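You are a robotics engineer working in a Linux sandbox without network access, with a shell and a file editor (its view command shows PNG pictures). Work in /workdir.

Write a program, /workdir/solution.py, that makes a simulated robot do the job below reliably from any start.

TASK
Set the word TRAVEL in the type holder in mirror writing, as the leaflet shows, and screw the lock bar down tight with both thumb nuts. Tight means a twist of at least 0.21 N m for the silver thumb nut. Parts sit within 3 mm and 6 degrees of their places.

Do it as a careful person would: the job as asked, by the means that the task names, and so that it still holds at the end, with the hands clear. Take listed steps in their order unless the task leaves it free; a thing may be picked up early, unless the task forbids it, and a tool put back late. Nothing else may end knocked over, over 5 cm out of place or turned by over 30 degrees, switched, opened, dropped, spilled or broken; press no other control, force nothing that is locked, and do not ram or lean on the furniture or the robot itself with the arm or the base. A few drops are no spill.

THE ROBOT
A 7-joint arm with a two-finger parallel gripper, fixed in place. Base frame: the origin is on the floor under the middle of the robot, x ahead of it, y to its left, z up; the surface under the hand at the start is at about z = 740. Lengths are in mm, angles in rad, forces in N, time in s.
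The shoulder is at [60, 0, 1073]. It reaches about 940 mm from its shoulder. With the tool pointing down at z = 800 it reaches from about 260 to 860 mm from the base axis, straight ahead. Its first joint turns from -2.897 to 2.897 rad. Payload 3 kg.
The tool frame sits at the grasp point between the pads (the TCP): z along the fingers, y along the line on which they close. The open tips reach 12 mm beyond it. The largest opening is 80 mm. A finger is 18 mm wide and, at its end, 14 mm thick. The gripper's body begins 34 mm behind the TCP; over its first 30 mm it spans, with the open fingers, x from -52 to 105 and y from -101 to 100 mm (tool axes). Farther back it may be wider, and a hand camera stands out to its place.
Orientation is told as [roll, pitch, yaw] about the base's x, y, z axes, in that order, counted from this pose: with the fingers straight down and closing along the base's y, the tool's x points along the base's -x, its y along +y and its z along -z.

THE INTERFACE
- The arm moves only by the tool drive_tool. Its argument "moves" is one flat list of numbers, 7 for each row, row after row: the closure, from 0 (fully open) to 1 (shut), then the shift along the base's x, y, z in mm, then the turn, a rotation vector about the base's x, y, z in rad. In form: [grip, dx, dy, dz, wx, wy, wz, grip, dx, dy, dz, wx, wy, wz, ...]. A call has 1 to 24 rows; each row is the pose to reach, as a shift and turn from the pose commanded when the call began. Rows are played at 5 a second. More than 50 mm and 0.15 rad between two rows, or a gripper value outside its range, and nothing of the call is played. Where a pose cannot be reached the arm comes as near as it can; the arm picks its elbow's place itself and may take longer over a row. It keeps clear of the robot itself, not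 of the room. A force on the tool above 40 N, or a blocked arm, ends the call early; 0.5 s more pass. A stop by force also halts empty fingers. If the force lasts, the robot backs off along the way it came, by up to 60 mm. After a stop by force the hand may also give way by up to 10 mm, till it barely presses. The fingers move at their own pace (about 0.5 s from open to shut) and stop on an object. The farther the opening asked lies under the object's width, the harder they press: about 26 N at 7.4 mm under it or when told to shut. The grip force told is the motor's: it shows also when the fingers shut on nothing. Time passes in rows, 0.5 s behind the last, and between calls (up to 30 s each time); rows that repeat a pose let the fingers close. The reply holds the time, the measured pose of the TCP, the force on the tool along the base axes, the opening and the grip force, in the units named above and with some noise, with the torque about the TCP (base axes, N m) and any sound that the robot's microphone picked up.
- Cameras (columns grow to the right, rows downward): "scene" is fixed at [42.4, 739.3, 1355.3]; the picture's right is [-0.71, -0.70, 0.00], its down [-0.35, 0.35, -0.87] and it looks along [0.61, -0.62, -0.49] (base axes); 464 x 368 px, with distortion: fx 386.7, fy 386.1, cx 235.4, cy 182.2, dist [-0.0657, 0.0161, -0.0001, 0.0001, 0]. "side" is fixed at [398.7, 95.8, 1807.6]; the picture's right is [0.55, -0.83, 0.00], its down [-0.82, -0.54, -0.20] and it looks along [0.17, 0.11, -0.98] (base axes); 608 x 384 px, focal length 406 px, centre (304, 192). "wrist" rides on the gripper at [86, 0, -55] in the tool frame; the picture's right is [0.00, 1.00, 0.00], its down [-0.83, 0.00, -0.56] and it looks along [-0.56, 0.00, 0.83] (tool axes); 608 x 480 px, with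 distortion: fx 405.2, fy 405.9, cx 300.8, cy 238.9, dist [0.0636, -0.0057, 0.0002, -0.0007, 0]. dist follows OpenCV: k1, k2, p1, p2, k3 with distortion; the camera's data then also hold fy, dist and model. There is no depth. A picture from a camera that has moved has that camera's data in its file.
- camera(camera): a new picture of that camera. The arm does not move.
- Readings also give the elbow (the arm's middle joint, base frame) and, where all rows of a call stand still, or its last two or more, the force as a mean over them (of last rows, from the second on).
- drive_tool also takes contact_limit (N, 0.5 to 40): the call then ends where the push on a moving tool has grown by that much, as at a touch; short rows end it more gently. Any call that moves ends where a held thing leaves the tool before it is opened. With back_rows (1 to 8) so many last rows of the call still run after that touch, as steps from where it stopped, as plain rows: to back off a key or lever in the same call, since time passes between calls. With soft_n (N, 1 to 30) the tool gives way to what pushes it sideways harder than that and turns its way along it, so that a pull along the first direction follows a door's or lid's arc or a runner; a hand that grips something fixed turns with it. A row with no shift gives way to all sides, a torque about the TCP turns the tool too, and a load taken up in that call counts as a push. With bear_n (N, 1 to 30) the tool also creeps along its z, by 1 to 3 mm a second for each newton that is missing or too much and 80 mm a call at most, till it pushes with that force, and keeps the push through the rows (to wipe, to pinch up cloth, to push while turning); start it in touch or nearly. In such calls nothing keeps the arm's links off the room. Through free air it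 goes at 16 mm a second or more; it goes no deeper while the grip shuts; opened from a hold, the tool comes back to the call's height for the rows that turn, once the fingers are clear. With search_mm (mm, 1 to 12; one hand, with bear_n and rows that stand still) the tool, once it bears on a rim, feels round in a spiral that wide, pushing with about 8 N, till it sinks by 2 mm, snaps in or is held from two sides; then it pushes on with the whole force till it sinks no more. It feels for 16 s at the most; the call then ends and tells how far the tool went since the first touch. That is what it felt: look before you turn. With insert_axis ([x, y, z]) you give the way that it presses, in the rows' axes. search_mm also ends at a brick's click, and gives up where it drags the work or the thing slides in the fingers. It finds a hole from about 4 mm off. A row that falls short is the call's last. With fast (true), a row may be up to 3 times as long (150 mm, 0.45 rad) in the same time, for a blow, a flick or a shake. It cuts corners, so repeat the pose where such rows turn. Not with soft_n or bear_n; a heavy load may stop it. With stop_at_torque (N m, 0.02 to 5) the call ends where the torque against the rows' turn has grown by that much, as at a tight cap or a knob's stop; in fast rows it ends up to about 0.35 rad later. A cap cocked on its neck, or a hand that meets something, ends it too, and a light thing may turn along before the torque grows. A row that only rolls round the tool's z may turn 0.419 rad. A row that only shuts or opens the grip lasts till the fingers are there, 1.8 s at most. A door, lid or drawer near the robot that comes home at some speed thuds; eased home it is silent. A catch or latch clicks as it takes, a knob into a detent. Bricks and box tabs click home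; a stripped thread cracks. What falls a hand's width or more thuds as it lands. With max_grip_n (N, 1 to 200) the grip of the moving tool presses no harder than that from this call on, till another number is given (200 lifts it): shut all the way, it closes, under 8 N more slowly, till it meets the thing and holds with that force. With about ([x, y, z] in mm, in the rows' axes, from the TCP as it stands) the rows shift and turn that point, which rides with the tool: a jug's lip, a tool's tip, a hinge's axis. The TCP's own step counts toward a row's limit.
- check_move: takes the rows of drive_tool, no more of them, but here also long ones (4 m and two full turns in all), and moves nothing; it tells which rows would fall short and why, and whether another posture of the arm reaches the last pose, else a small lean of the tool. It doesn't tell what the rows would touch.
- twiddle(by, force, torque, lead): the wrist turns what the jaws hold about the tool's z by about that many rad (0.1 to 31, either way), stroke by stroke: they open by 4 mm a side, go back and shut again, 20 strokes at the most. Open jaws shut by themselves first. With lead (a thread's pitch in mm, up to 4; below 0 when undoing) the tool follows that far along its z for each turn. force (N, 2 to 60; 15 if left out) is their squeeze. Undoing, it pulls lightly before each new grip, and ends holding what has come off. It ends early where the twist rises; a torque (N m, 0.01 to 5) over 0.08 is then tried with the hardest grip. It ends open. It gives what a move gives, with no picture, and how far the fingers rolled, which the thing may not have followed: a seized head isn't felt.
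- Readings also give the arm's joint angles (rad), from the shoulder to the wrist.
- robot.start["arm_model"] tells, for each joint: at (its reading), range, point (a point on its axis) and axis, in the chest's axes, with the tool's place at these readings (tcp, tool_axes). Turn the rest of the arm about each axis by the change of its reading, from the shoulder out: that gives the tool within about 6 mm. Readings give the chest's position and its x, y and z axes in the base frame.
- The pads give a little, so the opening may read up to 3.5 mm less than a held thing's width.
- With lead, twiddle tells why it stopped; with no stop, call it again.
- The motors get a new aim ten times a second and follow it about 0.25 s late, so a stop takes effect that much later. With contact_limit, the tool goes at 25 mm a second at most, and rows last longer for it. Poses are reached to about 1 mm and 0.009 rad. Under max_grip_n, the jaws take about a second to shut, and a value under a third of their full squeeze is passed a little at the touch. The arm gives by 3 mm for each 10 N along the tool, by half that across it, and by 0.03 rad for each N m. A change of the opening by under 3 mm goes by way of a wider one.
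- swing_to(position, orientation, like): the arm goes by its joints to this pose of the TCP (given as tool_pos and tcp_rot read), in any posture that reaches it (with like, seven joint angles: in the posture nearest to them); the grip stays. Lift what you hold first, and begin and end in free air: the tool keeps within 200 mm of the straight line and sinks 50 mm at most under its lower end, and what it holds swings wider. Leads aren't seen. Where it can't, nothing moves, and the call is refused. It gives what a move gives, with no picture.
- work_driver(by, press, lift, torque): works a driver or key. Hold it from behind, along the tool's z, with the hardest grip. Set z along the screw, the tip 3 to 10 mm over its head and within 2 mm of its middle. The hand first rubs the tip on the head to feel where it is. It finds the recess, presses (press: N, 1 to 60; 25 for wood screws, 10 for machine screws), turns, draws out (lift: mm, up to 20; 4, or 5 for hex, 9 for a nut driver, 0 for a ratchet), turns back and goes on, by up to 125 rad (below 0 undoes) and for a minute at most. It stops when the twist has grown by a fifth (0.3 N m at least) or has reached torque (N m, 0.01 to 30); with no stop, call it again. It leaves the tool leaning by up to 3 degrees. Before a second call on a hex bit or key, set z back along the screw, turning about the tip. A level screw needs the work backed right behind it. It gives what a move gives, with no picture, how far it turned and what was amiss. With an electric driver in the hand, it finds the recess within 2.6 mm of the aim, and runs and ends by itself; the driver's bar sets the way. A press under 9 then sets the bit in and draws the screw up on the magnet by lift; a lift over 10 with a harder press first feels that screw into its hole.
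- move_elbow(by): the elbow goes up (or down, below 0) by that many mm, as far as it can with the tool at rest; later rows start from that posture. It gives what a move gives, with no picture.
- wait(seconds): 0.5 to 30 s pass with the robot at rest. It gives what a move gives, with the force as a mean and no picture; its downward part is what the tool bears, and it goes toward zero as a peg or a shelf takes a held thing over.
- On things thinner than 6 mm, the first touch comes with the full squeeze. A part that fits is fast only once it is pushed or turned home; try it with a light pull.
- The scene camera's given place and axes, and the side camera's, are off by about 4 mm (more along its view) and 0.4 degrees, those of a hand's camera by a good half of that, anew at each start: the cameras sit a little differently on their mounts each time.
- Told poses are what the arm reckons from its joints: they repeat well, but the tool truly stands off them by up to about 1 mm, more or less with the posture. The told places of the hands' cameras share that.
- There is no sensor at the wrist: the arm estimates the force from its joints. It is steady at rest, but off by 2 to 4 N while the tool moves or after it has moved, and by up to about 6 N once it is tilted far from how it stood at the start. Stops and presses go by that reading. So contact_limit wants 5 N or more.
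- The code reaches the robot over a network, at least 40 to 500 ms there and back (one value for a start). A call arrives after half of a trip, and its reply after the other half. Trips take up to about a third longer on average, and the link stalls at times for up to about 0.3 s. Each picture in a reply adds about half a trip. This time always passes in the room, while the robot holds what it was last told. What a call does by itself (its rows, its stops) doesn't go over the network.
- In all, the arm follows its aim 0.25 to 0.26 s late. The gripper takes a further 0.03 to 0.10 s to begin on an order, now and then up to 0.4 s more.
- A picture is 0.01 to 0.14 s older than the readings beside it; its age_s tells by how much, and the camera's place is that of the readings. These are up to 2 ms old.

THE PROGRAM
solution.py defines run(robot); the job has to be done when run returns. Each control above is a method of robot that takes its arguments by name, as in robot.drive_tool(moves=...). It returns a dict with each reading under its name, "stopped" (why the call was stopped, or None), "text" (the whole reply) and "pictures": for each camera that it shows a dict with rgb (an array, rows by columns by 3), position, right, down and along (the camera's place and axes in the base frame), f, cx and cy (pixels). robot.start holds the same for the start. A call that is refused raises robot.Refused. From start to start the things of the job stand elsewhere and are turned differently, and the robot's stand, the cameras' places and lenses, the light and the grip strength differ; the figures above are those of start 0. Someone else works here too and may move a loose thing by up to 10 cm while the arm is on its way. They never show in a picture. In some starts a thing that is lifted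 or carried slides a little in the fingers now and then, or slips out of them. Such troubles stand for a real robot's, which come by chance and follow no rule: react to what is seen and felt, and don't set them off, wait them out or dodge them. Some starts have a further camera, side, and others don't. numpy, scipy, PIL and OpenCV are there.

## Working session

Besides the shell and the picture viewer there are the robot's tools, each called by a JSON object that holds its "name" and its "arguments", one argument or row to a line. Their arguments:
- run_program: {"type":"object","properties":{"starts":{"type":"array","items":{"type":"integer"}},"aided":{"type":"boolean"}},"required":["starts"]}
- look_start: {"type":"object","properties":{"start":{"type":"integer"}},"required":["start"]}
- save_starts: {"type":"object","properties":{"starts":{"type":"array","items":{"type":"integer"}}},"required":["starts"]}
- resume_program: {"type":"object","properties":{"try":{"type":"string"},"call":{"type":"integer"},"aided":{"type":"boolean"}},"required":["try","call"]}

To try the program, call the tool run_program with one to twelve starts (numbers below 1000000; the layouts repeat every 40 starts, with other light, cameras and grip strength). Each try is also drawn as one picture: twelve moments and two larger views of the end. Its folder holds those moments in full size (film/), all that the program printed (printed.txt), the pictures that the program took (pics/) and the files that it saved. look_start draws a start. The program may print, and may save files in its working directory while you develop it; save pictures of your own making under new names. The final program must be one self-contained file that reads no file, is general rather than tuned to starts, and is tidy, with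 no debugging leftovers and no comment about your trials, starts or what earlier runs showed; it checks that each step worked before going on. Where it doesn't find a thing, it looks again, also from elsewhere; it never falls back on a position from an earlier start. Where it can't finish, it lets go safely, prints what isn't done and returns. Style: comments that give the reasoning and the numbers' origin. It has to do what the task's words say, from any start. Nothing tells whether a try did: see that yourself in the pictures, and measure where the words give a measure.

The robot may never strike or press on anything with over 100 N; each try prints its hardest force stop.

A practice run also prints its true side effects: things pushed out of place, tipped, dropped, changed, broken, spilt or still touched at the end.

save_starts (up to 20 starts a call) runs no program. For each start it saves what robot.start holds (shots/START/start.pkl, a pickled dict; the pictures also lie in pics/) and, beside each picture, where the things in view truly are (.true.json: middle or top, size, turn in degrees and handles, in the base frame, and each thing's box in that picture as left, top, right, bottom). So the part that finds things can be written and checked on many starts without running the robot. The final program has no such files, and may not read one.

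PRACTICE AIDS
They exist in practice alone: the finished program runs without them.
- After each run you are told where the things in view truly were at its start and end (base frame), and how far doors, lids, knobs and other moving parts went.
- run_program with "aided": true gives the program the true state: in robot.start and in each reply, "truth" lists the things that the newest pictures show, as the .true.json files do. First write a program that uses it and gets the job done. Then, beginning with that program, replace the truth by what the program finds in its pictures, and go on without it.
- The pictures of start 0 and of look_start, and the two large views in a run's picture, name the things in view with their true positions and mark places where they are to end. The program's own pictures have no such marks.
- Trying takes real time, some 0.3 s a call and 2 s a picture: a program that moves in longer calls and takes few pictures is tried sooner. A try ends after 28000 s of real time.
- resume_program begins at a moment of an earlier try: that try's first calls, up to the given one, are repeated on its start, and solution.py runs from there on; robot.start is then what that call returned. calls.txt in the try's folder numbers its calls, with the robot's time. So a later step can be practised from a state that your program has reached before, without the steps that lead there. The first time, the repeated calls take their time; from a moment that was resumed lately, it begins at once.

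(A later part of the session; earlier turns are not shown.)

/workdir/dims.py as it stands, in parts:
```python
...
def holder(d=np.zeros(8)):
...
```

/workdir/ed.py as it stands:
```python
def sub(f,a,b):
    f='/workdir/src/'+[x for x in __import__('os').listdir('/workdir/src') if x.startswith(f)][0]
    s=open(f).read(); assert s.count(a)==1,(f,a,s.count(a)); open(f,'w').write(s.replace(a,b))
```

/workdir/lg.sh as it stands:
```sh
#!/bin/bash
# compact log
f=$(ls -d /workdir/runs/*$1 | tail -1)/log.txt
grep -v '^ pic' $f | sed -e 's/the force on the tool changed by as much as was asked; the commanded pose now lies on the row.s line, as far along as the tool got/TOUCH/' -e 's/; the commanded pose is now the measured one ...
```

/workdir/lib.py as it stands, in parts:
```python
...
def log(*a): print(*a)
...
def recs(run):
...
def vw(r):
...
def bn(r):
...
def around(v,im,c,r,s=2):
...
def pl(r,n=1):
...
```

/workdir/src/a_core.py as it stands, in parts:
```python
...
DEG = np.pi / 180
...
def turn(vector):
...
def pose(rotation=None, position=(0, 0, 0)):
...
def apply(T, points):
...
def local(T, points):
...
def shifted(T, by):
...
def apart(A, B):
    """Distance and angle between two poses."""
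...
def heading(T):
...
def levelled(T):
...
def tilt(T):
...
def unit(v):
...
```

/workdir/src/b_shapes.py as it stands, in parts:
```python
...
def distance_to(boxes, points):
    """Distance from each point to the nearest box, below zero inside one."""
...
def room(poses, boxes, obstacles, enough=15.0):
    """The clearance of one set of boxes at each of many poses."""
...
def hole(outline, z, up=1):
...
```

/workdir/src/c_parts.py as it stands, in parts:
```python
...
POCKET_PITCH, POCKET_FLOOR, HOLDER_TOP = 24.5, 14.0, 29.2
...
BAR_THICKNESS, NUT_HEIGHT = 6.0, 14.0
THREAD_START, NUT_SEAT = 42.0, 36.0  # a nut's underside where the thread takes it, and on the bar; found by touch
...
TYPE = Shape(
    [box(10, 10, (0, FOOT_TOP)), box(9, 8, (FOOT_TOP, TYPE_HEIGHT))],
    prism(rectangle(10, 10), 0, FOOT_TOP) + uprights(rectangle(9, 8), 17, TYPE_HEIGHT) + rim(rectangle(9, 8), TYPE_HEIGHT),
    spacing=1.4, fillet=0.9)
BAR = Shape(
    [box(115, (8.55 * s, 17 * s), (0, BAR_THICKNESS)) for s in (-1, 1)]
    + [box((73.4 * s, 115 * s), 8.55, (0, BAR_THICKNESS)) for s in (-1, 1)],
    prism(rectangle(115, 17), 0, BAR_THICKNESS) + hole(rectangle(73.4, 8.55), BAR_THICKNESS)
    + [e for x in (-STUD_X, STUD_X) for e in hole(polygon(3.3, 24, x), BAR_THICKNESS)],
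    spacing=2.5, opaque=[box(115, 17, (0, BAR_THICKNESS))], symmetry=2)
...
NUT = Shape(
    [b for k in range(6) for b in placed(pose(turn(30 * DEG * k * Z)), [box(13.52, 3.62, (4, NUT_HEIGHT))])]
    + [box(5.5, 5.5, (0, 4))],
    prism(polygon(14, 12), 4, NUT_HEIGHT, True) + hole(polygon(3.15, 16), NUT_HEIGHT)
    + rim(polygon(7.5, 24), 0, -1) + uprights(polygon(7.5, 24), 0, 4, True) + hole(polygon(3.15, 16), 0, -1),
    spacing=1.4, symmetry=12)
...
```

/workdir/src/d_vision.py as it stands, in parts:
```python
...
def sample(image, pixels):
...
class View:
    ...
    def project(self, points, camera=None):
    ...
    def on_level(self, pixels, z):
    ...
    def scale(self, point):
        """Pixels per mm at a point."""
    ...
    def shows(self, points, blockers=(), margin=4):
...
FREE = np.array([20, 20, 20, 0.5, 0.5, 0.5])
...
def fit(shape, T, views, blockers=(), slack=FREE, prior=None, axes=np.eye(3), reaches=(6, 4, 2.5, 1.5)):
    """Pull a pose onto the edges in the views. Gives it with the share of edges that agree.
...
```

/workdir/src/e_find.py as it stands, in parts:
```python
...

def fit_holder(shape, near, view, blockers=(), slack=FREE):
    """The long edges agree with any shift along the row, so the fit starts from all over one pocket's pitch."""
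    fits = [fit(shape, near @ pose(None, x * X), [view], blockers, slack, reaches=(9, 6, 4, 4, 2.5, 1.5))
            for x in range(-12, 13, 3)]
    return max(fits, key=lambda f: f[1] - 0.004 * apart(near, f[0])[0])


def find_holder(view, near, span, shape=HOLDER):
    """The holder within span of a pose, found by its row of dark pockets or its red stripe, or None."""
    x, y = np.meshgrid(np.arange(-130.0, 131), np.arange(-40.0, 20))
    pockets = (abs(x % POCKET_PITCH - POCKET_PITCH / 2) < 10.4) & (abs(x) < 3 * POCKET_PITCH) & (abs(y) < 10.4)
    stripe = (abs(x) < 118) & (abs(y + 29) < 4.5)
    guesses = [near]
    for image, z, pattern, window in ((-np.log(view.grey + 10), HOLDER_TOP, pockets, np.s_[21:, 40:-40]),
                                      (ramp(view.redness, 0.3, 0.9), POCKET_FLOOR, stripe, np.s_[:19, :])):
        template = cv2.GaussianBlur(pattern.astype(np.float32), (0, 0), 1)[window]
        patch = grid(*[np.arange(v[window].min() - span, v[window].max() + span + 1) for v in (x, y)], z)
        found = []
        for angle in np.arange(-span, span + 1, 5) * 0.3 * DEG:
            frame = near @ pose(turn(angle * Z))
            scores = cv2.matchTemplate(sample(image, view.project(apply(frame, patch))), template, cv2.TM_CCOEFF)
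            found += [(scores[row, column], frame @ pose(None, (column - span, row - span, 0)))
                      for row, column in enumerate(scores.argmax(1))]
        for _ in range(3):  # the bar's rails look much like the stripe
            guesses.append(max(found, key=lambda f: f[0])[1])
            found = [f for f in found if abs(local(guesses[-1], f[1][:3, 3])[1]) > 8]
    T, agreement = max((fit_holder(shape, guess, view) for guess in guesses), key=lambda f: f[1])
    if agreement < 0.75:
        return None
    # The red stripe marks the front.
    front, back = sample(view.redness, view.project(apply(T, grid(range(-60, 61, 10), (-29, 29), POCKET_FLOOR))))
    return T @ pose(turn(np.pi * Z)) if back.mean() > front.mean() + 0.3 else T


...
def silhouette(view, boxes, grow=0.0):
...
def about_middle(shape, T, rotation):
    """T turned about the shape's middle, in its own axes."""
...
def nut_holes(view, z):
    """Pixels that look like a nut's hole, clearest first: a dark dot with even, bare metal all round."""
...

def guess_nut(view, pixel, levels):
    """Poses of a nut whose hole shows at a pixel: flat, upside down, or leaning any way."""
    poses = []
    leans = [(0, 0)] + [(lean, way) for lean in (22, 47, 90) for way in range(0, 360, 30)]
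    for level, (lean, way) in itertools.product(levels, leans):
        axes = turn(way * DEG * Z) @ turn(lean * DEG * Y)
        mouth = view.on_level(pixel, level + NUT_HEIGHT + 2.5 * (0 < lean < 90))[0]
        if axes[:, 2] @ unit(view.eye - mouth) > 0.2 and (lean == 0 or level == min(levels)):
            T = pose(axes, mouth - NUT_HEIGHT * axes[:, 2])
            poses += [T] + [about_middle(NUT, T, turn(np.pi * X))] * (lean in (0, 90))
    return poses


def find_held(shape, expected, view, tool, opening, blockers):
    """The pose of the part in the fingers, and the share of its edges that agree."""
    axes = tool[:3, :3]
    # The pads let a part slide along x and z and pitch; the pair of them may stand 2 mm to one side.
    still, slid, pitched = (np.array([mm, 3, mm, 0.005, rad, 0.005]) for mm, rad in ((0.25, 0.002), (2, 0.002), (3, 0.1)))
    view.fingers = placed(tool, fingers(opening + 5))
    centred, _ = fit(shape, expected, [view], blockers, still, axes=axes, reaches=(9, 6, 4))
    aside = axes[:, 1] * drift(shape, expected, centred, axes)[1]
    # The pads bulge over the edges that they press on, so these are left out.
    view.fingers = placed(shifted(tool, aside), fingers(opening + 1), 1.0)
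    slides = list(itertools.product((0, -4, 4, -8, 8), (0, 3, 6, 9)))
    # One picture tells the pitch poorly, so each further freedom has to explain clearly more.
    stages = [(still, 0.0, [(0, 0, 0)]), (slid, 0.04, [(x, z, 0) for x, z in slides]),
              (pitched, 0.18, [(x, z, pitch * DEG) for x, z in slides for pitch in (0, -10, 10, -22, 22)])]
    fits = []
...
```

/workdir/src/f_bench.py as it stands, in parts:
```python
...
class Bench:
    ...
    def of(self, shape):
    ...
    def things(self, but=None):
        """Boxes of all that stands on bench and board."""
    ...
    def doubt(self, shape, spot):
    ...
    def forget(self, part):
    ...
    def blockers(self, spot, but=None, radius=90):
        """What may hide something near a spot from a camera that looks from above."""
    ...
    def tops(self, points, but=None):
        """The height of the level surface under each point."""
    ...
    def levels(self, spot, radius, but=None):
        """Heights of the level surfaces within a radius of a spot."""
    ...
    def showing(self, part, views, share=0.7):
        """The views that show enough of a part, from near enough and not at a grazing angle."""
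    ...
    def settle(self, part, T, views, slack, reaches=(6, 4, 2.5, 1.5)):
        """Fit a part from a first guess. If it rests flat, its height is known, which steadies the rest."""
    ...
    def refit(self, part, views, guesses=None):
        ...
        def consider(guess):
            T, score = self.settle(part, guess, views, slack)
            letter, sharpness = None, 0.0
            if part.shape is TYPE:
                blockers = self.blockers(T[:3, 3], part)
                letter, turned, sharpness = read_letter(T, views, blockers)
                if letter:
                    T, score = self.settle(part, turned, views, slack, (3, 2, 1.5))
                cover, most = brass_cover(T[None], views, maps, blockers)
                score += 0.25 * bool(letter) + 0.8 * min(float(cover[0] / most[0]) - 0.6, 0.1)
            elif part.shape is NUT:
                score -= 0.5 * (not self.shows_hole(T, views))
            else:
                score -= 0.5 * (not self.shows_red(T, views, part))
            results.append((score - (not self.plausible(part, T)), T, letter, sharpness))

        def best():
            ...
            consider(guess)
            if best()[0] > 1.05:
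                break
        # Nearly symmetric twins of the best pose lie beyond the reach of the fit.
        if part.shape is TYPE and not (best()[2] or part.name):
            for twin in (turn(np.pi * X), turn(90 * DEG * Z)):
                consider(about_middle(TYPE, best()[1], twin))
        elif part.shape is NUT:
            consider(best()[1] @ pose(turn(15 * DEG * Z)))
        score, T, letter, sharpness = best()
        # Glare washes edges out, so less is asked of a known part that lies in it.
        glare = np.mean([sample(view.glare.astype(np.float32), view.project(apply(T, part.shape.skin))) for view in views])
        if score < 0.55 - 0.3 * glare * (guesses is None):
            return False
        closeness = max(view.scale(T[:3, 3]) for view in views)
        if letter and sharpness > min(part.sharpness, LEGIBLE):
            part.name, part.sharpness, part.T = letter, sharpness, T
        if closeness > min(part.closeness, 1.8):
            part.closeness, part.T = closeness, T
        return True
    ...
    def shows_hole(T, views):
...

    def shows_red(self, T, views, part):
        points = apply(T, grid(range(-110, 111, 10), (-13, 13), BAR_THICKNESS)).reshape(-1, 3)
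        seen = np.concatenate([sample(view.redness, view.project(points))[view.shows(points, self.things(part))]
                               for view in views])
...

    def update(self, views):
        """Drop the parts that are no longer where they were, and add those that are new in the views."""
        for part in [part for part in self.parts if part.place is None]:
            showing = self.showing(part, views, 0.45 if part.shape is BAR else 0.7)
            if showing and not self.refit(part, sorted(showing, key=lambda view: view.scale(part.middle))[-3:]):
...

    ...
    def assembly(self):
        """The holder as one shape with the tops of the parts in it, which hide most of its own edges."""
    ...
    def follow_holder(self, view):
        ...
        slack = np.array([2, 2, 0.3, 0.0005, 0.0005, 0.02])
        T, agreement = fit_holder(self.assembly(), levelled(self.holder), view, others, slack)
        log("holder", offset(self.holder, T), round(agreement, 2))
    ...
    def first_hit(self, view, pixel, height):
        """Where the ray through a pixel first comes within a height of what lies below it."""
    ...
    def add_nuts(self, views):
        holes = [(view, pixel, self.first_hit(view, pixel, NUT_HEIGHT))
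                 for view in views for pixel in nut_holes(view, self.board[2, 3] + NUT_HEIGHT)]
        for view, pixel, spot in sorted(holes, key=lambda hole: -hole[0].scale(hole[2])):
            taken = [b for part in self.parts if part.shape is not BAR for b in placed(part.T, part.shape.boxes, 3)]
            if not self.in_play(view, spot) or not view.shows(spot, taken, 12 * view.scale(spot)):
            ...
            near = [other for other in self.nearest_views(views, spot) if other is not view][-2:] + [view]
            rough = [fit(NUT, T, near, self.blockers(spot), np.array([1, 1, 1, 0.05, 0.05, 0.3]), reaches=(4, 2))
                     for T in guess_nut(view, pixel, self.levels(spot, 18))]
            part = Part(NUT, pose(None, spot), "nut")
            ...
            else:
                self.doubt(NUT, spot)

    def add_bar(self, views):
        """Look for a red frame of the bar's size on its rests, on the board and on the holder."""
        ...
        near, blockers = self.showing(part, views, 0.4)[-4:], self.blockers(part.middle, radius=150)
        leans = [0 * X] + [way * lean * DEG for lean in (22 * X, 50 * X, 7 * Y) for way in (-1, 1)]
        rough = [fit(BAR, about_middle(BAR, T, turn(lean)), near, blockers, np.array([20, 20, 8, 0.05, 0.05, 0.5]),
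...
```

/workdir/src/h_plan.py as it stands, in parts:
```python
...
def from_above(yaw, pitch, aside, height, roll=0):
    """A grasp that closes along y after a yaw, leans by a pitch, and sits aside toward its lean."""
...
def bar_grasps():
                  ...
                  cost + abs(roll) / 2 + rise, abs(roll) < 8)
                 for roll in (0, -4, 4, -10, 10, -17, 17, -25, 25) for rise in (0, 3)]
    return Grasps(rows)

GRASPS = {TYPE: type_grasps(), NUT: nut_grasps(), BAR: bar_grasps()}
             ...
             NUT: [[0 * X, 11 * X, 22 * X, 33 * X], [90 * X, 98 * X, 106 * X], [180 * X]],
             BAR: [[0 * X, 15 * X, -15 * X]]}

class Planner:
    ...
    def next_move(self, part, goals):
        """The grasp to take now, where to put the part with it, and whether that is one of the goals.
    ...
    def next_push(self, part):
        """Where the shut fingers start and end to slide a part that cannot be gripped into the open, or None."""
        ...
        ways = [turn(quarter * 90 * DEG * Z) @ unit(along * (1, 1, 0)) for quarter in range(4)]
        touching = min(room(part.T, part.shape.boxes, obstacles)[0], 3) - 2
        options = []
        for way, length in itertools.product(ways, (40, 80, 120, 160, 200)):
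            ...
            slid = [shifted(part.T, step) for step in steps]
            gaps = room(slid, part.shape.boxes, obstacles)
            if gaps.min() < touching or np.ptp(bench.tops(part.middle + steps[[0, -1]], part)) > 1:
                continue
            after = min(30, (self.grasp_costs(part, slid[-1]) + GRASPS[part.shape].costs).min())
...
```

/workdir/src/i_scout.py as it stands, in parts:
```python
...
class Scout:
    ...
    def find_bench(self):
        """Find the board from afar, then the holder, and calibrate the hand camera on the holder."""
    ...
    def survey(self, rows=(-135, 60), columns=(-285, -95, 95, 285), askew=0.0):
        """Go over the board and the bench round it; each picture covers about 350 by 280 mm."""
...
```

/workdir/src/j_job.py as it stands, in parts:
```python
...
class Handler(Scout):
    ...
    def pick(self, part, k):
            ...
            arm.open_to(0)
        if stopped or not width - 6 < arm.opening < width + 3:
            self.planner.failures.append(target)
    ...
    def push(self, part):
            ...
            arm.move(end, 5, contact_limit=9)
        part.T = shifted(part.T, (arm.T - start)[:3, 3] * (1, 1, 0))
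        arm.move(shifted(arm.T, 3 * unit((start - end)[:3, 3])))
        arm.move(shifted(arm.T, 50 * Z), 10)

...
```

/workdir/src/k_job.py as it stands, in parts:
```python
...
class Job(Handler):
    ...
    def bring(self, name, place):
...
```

View /workdir/v/a.png

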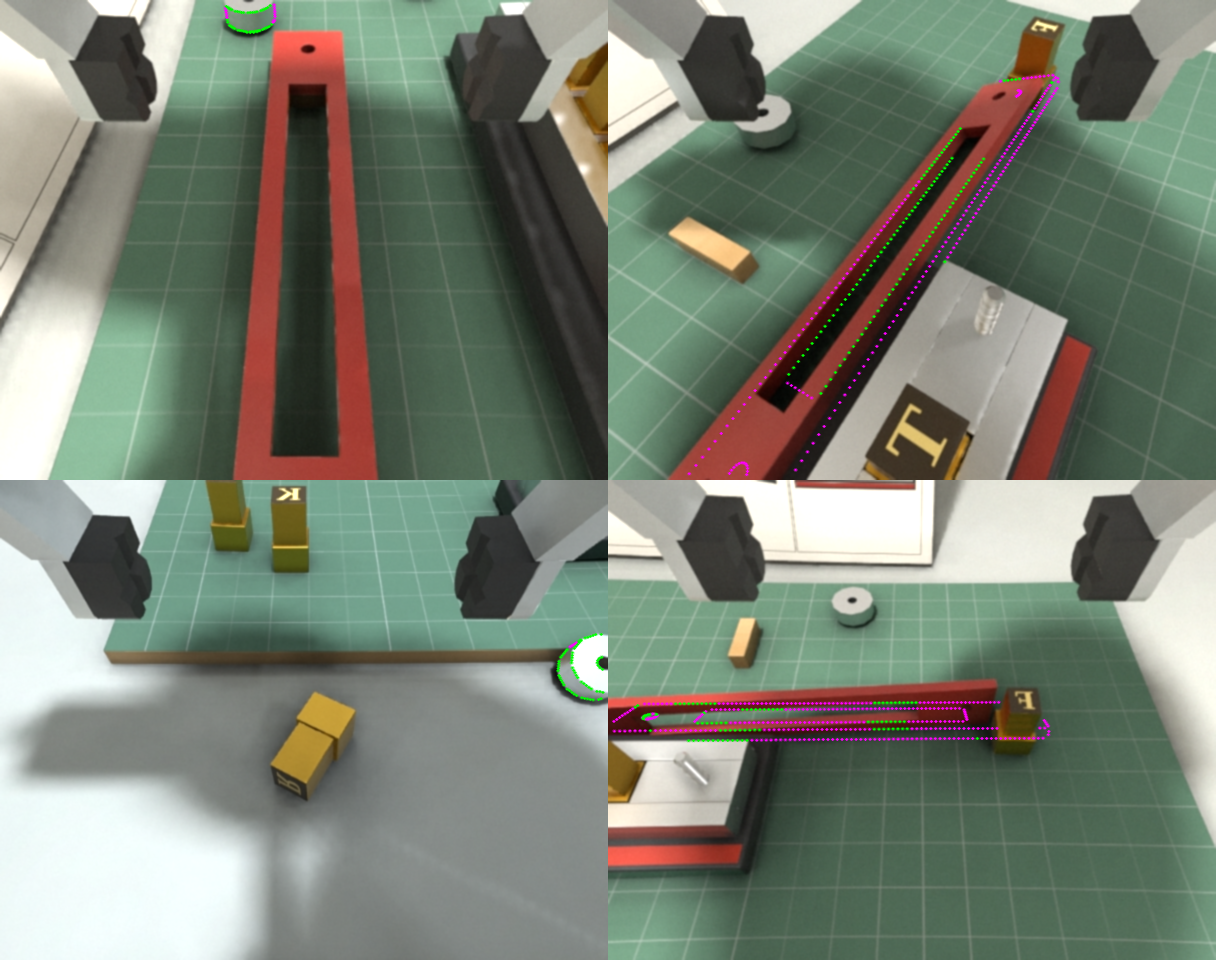

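```bash
cd /workdir && cat > q.py <<'E'
from ed import sub
sub('e_','''def fit_holder(shape, near, view, blockers=(), slack=FREE):
    """The long edges agree with any shift along the row, so the fit starts from all over one pocket's pitch."""
    fits = [fit(shape, near @ pose(None, x * X), [view], blockers, slack, reaches=(9, 6, 4, 4, 2.5, 1.5))
            for x in range(-12, 13, 3)]
    return max(fits, key=lambda f: f[1] - 0.004 * apart(near, f[0])[0])
''','''def fit_lengthwise(shape, near, views, blockers=(), slack=FREE, span=POCKET_PITCH / 2):
    """The long edges of holder and bar agree with any shift along them, so the fit starts from many."""
    fits = [fit(shape, near @ pose(None, x * X), views, blockers, slack, reaches=(9, 6, 4, 4, 2.5, 1.5))
            for x in 4 * np.arange(-(span // 4), span // 4 + 1)]
    return max(fits, key=lambda f: f[1] - 0.04 * apart(near, f[0])[0] / span)
''')
sub('e_','fit_holder(shape, guess, view)','fit_lengthwise(shape, guess, [view])')
sub('f_','fit_holder(self.assembly(), levelled(self.holder), view, others, slack)','fit_lengthwise(self.assembly(), levelled(self.holder), [view], others, slack)')
sub('f_','''            consider(best()[1] @ pose(turn(15 * DEG * Z)))
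''','''            consider(best()[1] @ pose(turn(15 * DEG * Z)))
        elif part.shape is BAR:
            consider(fit_lengthwise(BAR, best()[1], views, self.blockers(best()[1][:3, 3], part, 150), slack, 36)[0])
''')
sub('f_','''showing = self.showing(part, views, 0.45 if part.shape is BAR else 0.7)''','''showing = self.showing(part, views, {TYPE: 0.7, BAR: 0.45, NUT: 0.85}[part.shape])''')
sub('f_','(-13, 13), BAR_THICKNESS)).reshape','(-13, 13), BAR_THICKNESS / 2)).reshape')
sub('f_','for lean in (22 * X, 50 * X, 7 * Y)','for lean in (27 * X, 55 * X, 90 * X, 7 * Y)')
sub('h_','''        touching = min(room(part.T, part.shape.boxes, obstacles)[0], 3) - 2
''','''        # The part may rub along what it touches now, but must keep away from all else.
        others = [b for b in obstacles if room(part.T, part.shape.boxes, [b]) > 3]
        rubbed = [b for b in obstacles if room(part.T, part.shape.boxes, [b]) <= 3]
''')
sub('h_','''            gaps = room(slid, part.shape.boxes, obstacles)
            if gaps.min() < touching or np.ptp(bench.tops(part.middle + steps[[0, -1]], part)) > 1:
''','''            depths = distance_to(rubbed, points + steps[:, None]).min(1)
            if (room(slid, part.shape.boxes, others).min() < 2 or depths.min() < min(depths[0], 0) - 2
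                    or np.ptp(bench.tops(part.middle + steps[[0, -1]], part)) > 1):
''')
sub('h_','''                 for roll in (0, -4, 4, -10, 10, -17, 17, -25, 25) for rise in (0, 3)]
''','''                 for roll in (0, -4, 4, -10, 10, -16, 16) for rise in (0, 3)]
        # A bar that has come to stand on its edge is taken across its thickness.
        rows += [(pose(turn(way * 90 * DEG * X), (along, 0, 3)) @ from_above(yaw, pitch, 0, 16, roll),
                  BAR_THICKNESS, cost + abs(roll) / 5, False) for way in (-1, 1) for roll in (0, -15, 15)]
''')
sub('h_','BAR: [[0 * X, 15 * X, -15 * X]]}','BAR: [[0 * X, 12 * X, -12 * X, 68 * X, -68 * X]]}')
sub('j_','not width - 6 < arm.opening < width + 3','not 0.6 * width < arm.opening < width + 3')
sub('j_','''        part.T = shifted(part.T, (arm.T - start)[:3, 3] * (1, 1, 0))
''','''        part.T = shifted(part.T, (arm.T - start)[:3, 3] * (1, 1, 0))
        self.bench.forget(part)
''')
E
python3 q.py; cat > q2.py <<'E'
from lib import *
R=recs('023_start6')
for ids in ((27,28),(29,30),(31,32),(34,35)):
    a,b,P=pl(R[ids[0]],6); b.parts=[p for p in b.parts if p.shape is not BAR]
    t=time.process_time(); b.update([vw(R[i]) for i in ids]); t=time.process_time()-t
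    tr=[x for x in R[ids[0]]['truth'] if x['name']=='lock bar'][0]
    print(ids,'true',tr['centre'],tr['tilt'],tr['yaw'],'%.1fs'%t,[(p.middle,round(tilt(p.T)/DEG),round(heading(p.T)/DEG)) for p in b.of(BAR)])
    for p in b.of(BAR):
        m=P.next_move(p,[b.holder@pose(None,HOLDER_TOP*Z)@w for w in BAR.twins]); e=P.next_push(p)
        print('   ',m and (GRASPS[BAR].widths[m[0]],m[2],round(tilt(m[1])/DEG),local(b.holder,m[1][:3,3])),e and [local(b.holder,x[:3,3]) for x in e])
E
python3 q2.py
```

```text
(27, 28) true [657.0, 14.0, 762.0] 36 90.0 2.1s [(array([653.27,  12.97, 763.43]), 28, 90)]
    None [array([138.15,  46.8 ,  14.43]), array([-21.85,  47.15,  14.45])]
(29, 30) true [657.0, 14.0, 762.0] 36 90.0 2.6s []
(31, 32) true [661.0, -105.0, 761.0] 30 90.0 4.5s [(array([ 660.75, -105.72,  760.29]), 30, 90)]
    None None
(34, 35) true [661.0, -105.0, 767.0] 90 94.0 2.6s [(array([ 660.69, -105.65,  765.79]), 89, -86)]
    (np.float64(6.0), np.False_, 68, array([303.06, -69.54,  15.69])) [array([133.09,  26.2 ,  14.43]), array([130.38,  66.11,  14.43])]
```

```bash
cd /workdir && cat > q.py <<'E'
from ed import sub
sub('h_','''            for quarter, aside in itertools.product(range(4), (0, -8, 8)):
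''','''            breadth = np.ptp(points @ np.cross(Z, way))
            for quarter, aside in itertools.product(range(4), (0, -breadth / 4, breadth / 4)):
''')
E
python3 q.py; python3 mkstate.py 020_start4 96; grep "pic 9[56] " runs/020_start4/log.txt; cat > src/t_x1.py <<'E'


def _w(self):
    self.find_bench(); self.survey()
    self.bring("nut", pose(None, (-100, 0, THREAD_START)))
Job.work = _w
E
./build.sh dev state x1
```

```text
 pic 95 #732
 pic 96 #735
2044 solution.py
```

{"name": "resume_program", "arguments": {
  "try": "020_start4",
  "call": 728,
  "aided": true
}}

```text
start 4: the program ran to its end; ended at 1479 s after 134 calls; force stops 0; side effects: none; picture: runs/024_start4/film.png
truly, at the start (base frame, mm): brass letter v type middle [531.0, 205.0, 750.0], turned -20.0 degrees; brass letter e type middle [812.0, 288.0, 769.0], turned 138.0 degrees; brass letter t type middle [733.0, 105.0, 769.0], turned -177.0 degrees; brass letter a type middle [576.0, 99.0, 769.0], turned 112.0 degrees; brass letter l type middle [652.0, -361.0, 750.0], turned 89.0 degrees; brass letter r type middle [605.0, -309.0, 769.0], turned 61.0 degrees; lock bar middle [775.0, 20.0, 765.0], turned -90.0 degrees; silver thumb nut middle [558.0, 11.0, 752.0], turned 144.0 degrees; silver thumb nut middle [652.0, -283.0, 757.0], turned 9.0 degrees; type holder middle [665.0, 20.0, 776.0], turned -90.0 degrees; green project board middle [705.0, 20.0, 751.0], turned -90.0 degrees; brass letter f type middle [705.0, -170.0, 769.0], turned -90.0 degrees; brass letter k type middle [635.0, 270.0, 769.0], turned -90.0 degrees
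truly, at the end (base frame, mm): brass letter v type middle [665.0, 32.0, 783.0], turned -90.0 degrees; brass letter e type middle [666.0, 56.0, 783.0], turned -90.0 degrees; brass letter t type middle [665.0, -41.0, 783.0], turned -90.0 degrees; brass letter a type middle [665.0, 8.0, 783.0], turned -90.0 degrees; brass letter l type middle [665.0, 80.0, 783.0], turned -90.0 degrees; brass letter r type middle [665.0, -18.0, 783.0], turned -91.0 degrees; lock bar middle [665.0, 19.0, 783.0], turned 90.0 degrees; silver thumb nut middle [597.0, -225.0, 763.0], turned 149.0 degrees; silver thumb nut middle [664.0, -81.0, 793.0], turned -144.0 degrees; brass letter k type middle [636.0, 270.0, 769.0], turned -90.0 degrees; type holder middle [665.0, 19.0, 776.0], turned -90.0 degrees; green project board middle [706.0, 20.0, 751.0], turned -90.0 degrees; journal title leaflet middle [975.0, 43.0, 873.0], turned -88.0 degrees
Stopped, since nut was not found. Not done: 2 of the thumb nuts.
```

```bash
cd /workdir && ./lg.sh 024_start4 150 | grep -v '^inspect' | head -40
```

```text
==== bring nut
 update [0, 1] 0.1s ['nut@[516.6 12.8 747.4] t180 y-13 s0.0'] [] doubts []
plan 6.8s nut@[516.6 12.8 747.4] t180 y-13 s0.0 k 1755 REST [ 591. -226. 767.] t106 at [ 0. 3. -2.5] lean 45->29 cost 5.3 [387.399 0.236 1.252]
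 update [2] 0.1s ['nut@[516.9 12.9 747.5] t180 y-13 s0.0'] [] doubts []
hold [ 1.096 0.325 -0.187 -0. 0. 0. ] 0.71 opening 26.7
 update [3] 0.0s [] [] doubts []
 update [4, 5] 0.1s [] ['-nut@[ 594. -220. 765.4] t106 y150 s0.0'] doubts []
survey
 update [6, 7, 8, 9, 10, 11, 12, 13] 0.6s ['K@[635.2 269. 769.3] t0 y-91 s2.1', 'F@[ 705.2 -170.9 769.2] t0 y-88 s1.8'] [] doubts []
survey
 update [14, 15, 16, 17, 18, 19, 20, 21, 22, 23, 24, 25, 26, 27, 28] 0.7s ['K@[635.3 269.5 768.7] t0 y-90 s1.6', 'F@[ 705.3 -170.8 769.2] t0 y-89 s1.8
survey
 update [29, 30, 31, 32, 33, 34, 35, 36] 0.6s ['K@[635.4 269.2 769. ] t0 y-91 s1.8', 'F@[ 705. -170.9 769. ] t0 y-91 s2.1'] [] doubts []
TROUBLE in locate nut was not found
END cpu 17.232330964
```

```bash
cd /workdir; cat > q2.py <<'E'
from lib import *
R=recs('024_start4'); c=np.array([597,-225,763.5]); ims=[]
for i,r in enumerate(R):
    v=vw(r)
    if i>3 and v.shows(c,margin=30):
        im=cv2.resize(np.clip(v.rgb,0,255).astype('u1')[...,::-1],None,fx=2,fy=2,interpolation=cv2.INTER_CUBIC)
        for p in nut_holes(v,764): cv2.circle(im,tuple((p*2).astype(int).tolist()),3,(0,0,255),-1)
        x=around(v,im,c,100).copy(); cv2.putText(x,str(i),(3,14),0,.5,(0,255,255)); ims.append(x)
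ims=ims[:12]+[ims[0]*0]*(-len(ims[:12])%6)
cv2.imwrite('v/a.png',np.vstack([np.hstack(ims[k:k+6]) for k in range(0,len(ims),6)]))
E
python3 q2.py
```

```text
(no output)
```

View /workdir/v/a.png

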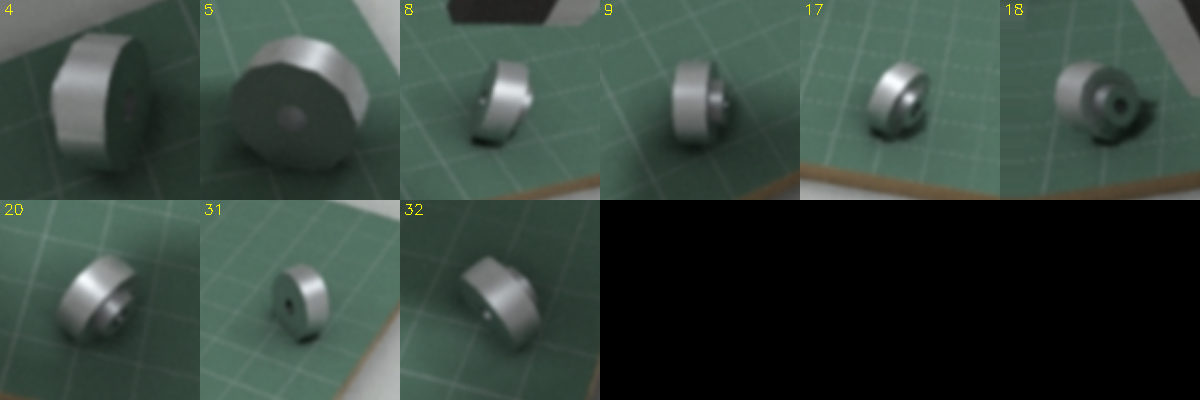

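```bash
cd /workdir && cat > q.py <<'E'
from ed import sub
sub('e_','''def guess_nut(view, pixel, levels):
    """Poses of a nut whose hole shows at a pixel: flat, upside down, or leaning any way."""
    poses = []
    leans = [(0, 0)] + [(lean, way) for lean in (22, 47, 90) for way in range(0, 360, 30)]
    for level, (lean, way) in itertools.product(levels, leans):
        axes = turn(way * DEG * Z) @ turn(lean * DEG * Y)
        mouth = view.on_level(pixel, level + NUT_HEIGHT + 2.5 * (0 < lean < 90))[0]
        if axes[:, 2] @ unit(view.eye - mouth) > 0.2 and (lean == 0 or level == min(levels)):
            T = pose(axes, mouth - NUT_HEIGHT * axes[:, 2])
            poses += [T] + [about_middle(NUT, T, turn(np.pi * X))] * (lean in (0, 90))
    return poses
''','''def guess_nut(view, pixel, levels):
    """Poses of a nut whose hole shows at a pixel: flat or leaning any way, and either way up."""
    poses = []
    leans = [(0, 0)] + [(lean, way) for lean in (22, 47) for way in range(0, 360, 30)]
    for level, (lean, way) in itertools.product(levels, leans):
        axes = turn(way * DEG * Z) @ turn(lean * DEG * Y)
        mouth = view.on_level(pixel, level + NUT_HEIGHT + 2.5 * (lean > 0))[0]
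        if axes[:, 2] @ unit(view.eye - mouth) > 0.2 and (lean == 0 or level == min(levels)):
            T = pose(axes, mouth - NUT_HEIGHT * axes[:, 2])
            poses += [T, about_middle(NUT, T, turn(np.pi * X))]
    return poses


def nut_rims(view, known):
    """Pixels of small colourless patches, clearly lighter or darker than all round, outside the known things."""
    around = cv2.medianBlur(view.grey.astype(np.uint8), 71)
    odd = (abs(np.log((view.grey + 10) / (around + 10.0))) > 0.2) & (abs(view.redness) < 0.1) & ~known
    _, _, stats, centres = cv2.connectedComponentsWithStats(cv2.morphologyEx(odd.astype(np.uint8), cv2.MORPH_OPEN, np.ones((5, 5))))
    return [pixel for pixel, row in zip(centres, stats) if row[cv2.CC_STAT_AREA] > 50 and row[2:4].max() < 90]


def guess_standing_nut(view, pixel, levels):
    """Poses of a nut that stands on its rim at a pixel. Its faces then mirror the bench and hardly show the hole."""
    middles = [view.on_level(pixel, level + 13.5 + above)[0] - above * Z for level in levels for above in (0, 10)]
    return [about_middle(NUT, pose(None, middle - NUT.middle), turn(way * DEG * Z) @ turn(90 * DEG * Y))
            for middle in middles for way in range(0, 360, 30)]
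''')
sub('f_','''                score -= 0.5 * (not self.shows_hole(T, views))
''','''                score -= 0.5 * (not (self.shows_hole if abs(T[2, 2]) > 0.25 else self.shows_rim)(T, views))
''')
sub('f_','''    def shows_red(''','''    def shows_rim(self, T, views):
        middle = apply(T, 9 * Z)
        return (abs(self.levels(middle, 5) + 13.5 - middle[2]).min() < 3
                and all(abs(sample(view.redness, view.project(middle + 13.5 * Z))) < 0.1 for view in views))

    def shows_red(''')
sub('f_','''        holes = [(view, pixel, self.first_hit(view, pixel, NUT_HEIGHT))
                 for view in views for pixel in nut_holes(view, self.board[2, 3] + NUT_HEIGHT)]
        for view, pixel, spot in sorted(holes, key=lambda hole: -hole[0].scale(hole[2])):
''','''        holes = [(view, pixel) for view in views for pixel in nut_holes(view, self.board[2, 3] + NUT_HEIGHT)]
        for spot in self.try_nuts(views, holes, guess_nut):
            self.doubt(NUT, spot)
        if len(self.of(NUT)) < 2 and len(views) > 1:
            rims = [(view, pixel) for view in views
                    for pixel in nut_rims(view, silhouette(view, self.things() + view.fingers, 4))]
            self.try_nuts(views, rims, guess_standing_nut)

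    def try_nuts(self, views, cues, guess):
        """Add the nuts that fit at the cues' pixels. Gives the spots where none does."""
        cues, misfits = [(view, pixel, self.first_hit(view, pixel, NUT_HEIGHT)) for view, pixel in cues], []
        for view, pixel, spot in sorted(cues, key=lambda cue: -cue[0].scale(cue[2])):
''')
sub('f_','''np.array([1, 1, 1, 0.05, 0.05, 0.3]), reaches=(4, 2))
                     for T in guess_nut(view''','''np.array([2, 2, 1, 0.05, 0.05, 0.3]), reaches=(7, 4, 2))
                     for T in guess(view''')
sub('f_','''            else:
                self.doubt(NUT, spot)
''','''            else:
                misfits.append(spot)
        return misfits
''')
E
python3 q.py; cat > q2.py <<'E'
from lib import *
R=recs('024_start4')
for ids in ((4,5),range(6,14),range(14,29),range(29,37)):
    b=bn(R[ids[0]]); V=[vw(R[i]) for i in ids]
    n=sum(len(nut_rims(v,silhouette(v,b.things()+v.fingers,4))) for v in V)
    t=time.process_time(); b.update(V); t=time.process_time()-t
    print(ids,n,'%.1fs'%t,[(p.middle,p.T[:3,2],round(b.settle(p,p.T,b.showing(p,V)[-3:],FREE)[1],2)) for p in b.of(NUT) if p.place is None])
E
python3 q2.py; cat t2.py
```

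```text
(4, 5) 3 0.7s [(array([ 596.61, -225.84,  763.31]), array([ 0.52,  0.85, -0.02]), np.float64(0.63))]
range(6, 14) 38 25.5s [(array([ 598.58, -222.68,  762.73]), array([-0.53, -0.85,  0.02]), np.float64(0.56))]
range(14, 29) 60 34.8s [(array([ 599.17, -222.11,  762.95]), array([-0.52, -0.85, -0.04]), np.float64(0.58))]
range(29, 37) 44 18.1s [(array([ 596.39, -226.05,  762.89]), array([ 0.51,  0.86, -0.01]), np.float64(0.67))]
from lib import *
for s in [int(a) for a in sys.argv[1:]] or STARTS:
    D=load(s); t0=time.time()
    B=find_board([View(pickle.load(open(f'shots/{s}/start.pkl','rb'))['pictures']['side'])],750)
    V=[mk(v) for v in D[:5]]; H=find_holder(V[0],B,110); Hs=[H]+[find_holder(v,H,20) for v in V[1:]]
    corr,H=calibrate(V,Hs); V=[mk(v,corr) for v in D]
    b=Bench(find_board(V[5:13],H[2,3])); b.holder=H; t1=time.time()
    b.leaflet=find_leaflet(V[:1]+V[5:13],b.board); t2=time.time()
    tr={(t['name'],tuple(t['centre'])):t for v in V[:13] for t in v.truth}.values()
    lf=[truepose(t)@pose(turn(X*63*DEG),[0,-96.5,0]) for t in tr if 'leaflet' in t['name']]
    b.update(V[:1]+V[5:13])
    print(s,offset(H,b.board)[[0,1,5]],'leaf',b.leaflet is not None and lf and offset(lf[0],b.leaflet)[[0,2,4]],np.diff([t0,t1,t2,time.time()]).round(1),compare(b,tr),flush=True)
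```

```bash
cd /workdir && ls && wc -l src/* && cat build.sh
```

```text
base.py
bd.py
build.sh
cal.pkl
dims.py
dims2.py
dims3.py
dims4.py
dims5.py
dm.py
ds.py
dv.py
ed.py
geo0.py
gl.py
glyph_art.txt
glyphs.pkl
h.py
keep_018.py
lg.sh
lib.py
mkstate.py
mont.py
patches.pkl
patches2.pkl
pics
pv.py
q.py
q2.py
runs
shots
sm.sh
solution.py
src
start0
summ.py
summ.txt
t1.py
t2.py
t3.py
t4.py
th.py
v
   113 src/a_core.py
   123 src/b_shapes.py
   111 src/c_parts.py
   166 src/d_vision.py
   292 src/e_find.py
   378 src/f_bench.py
    97 src/g_arm.py
   247 src/h_plan.py
   158 src/i_scout.py
   198 src/j_job.py
   107 src/k_job.py
    66 src/t_dev.py
    12 src/t_state.py
    40 src/t_survey.py
     6 src/t_x1.py
  2114 total
#!/bin/bash
cd /workdir
cat src/[a-m]_*.py > solution.py
for x in "$@"; do cat src/t_$x.py >> solution.py; done
python3 -c "import solution" && wc -l solution.py
```

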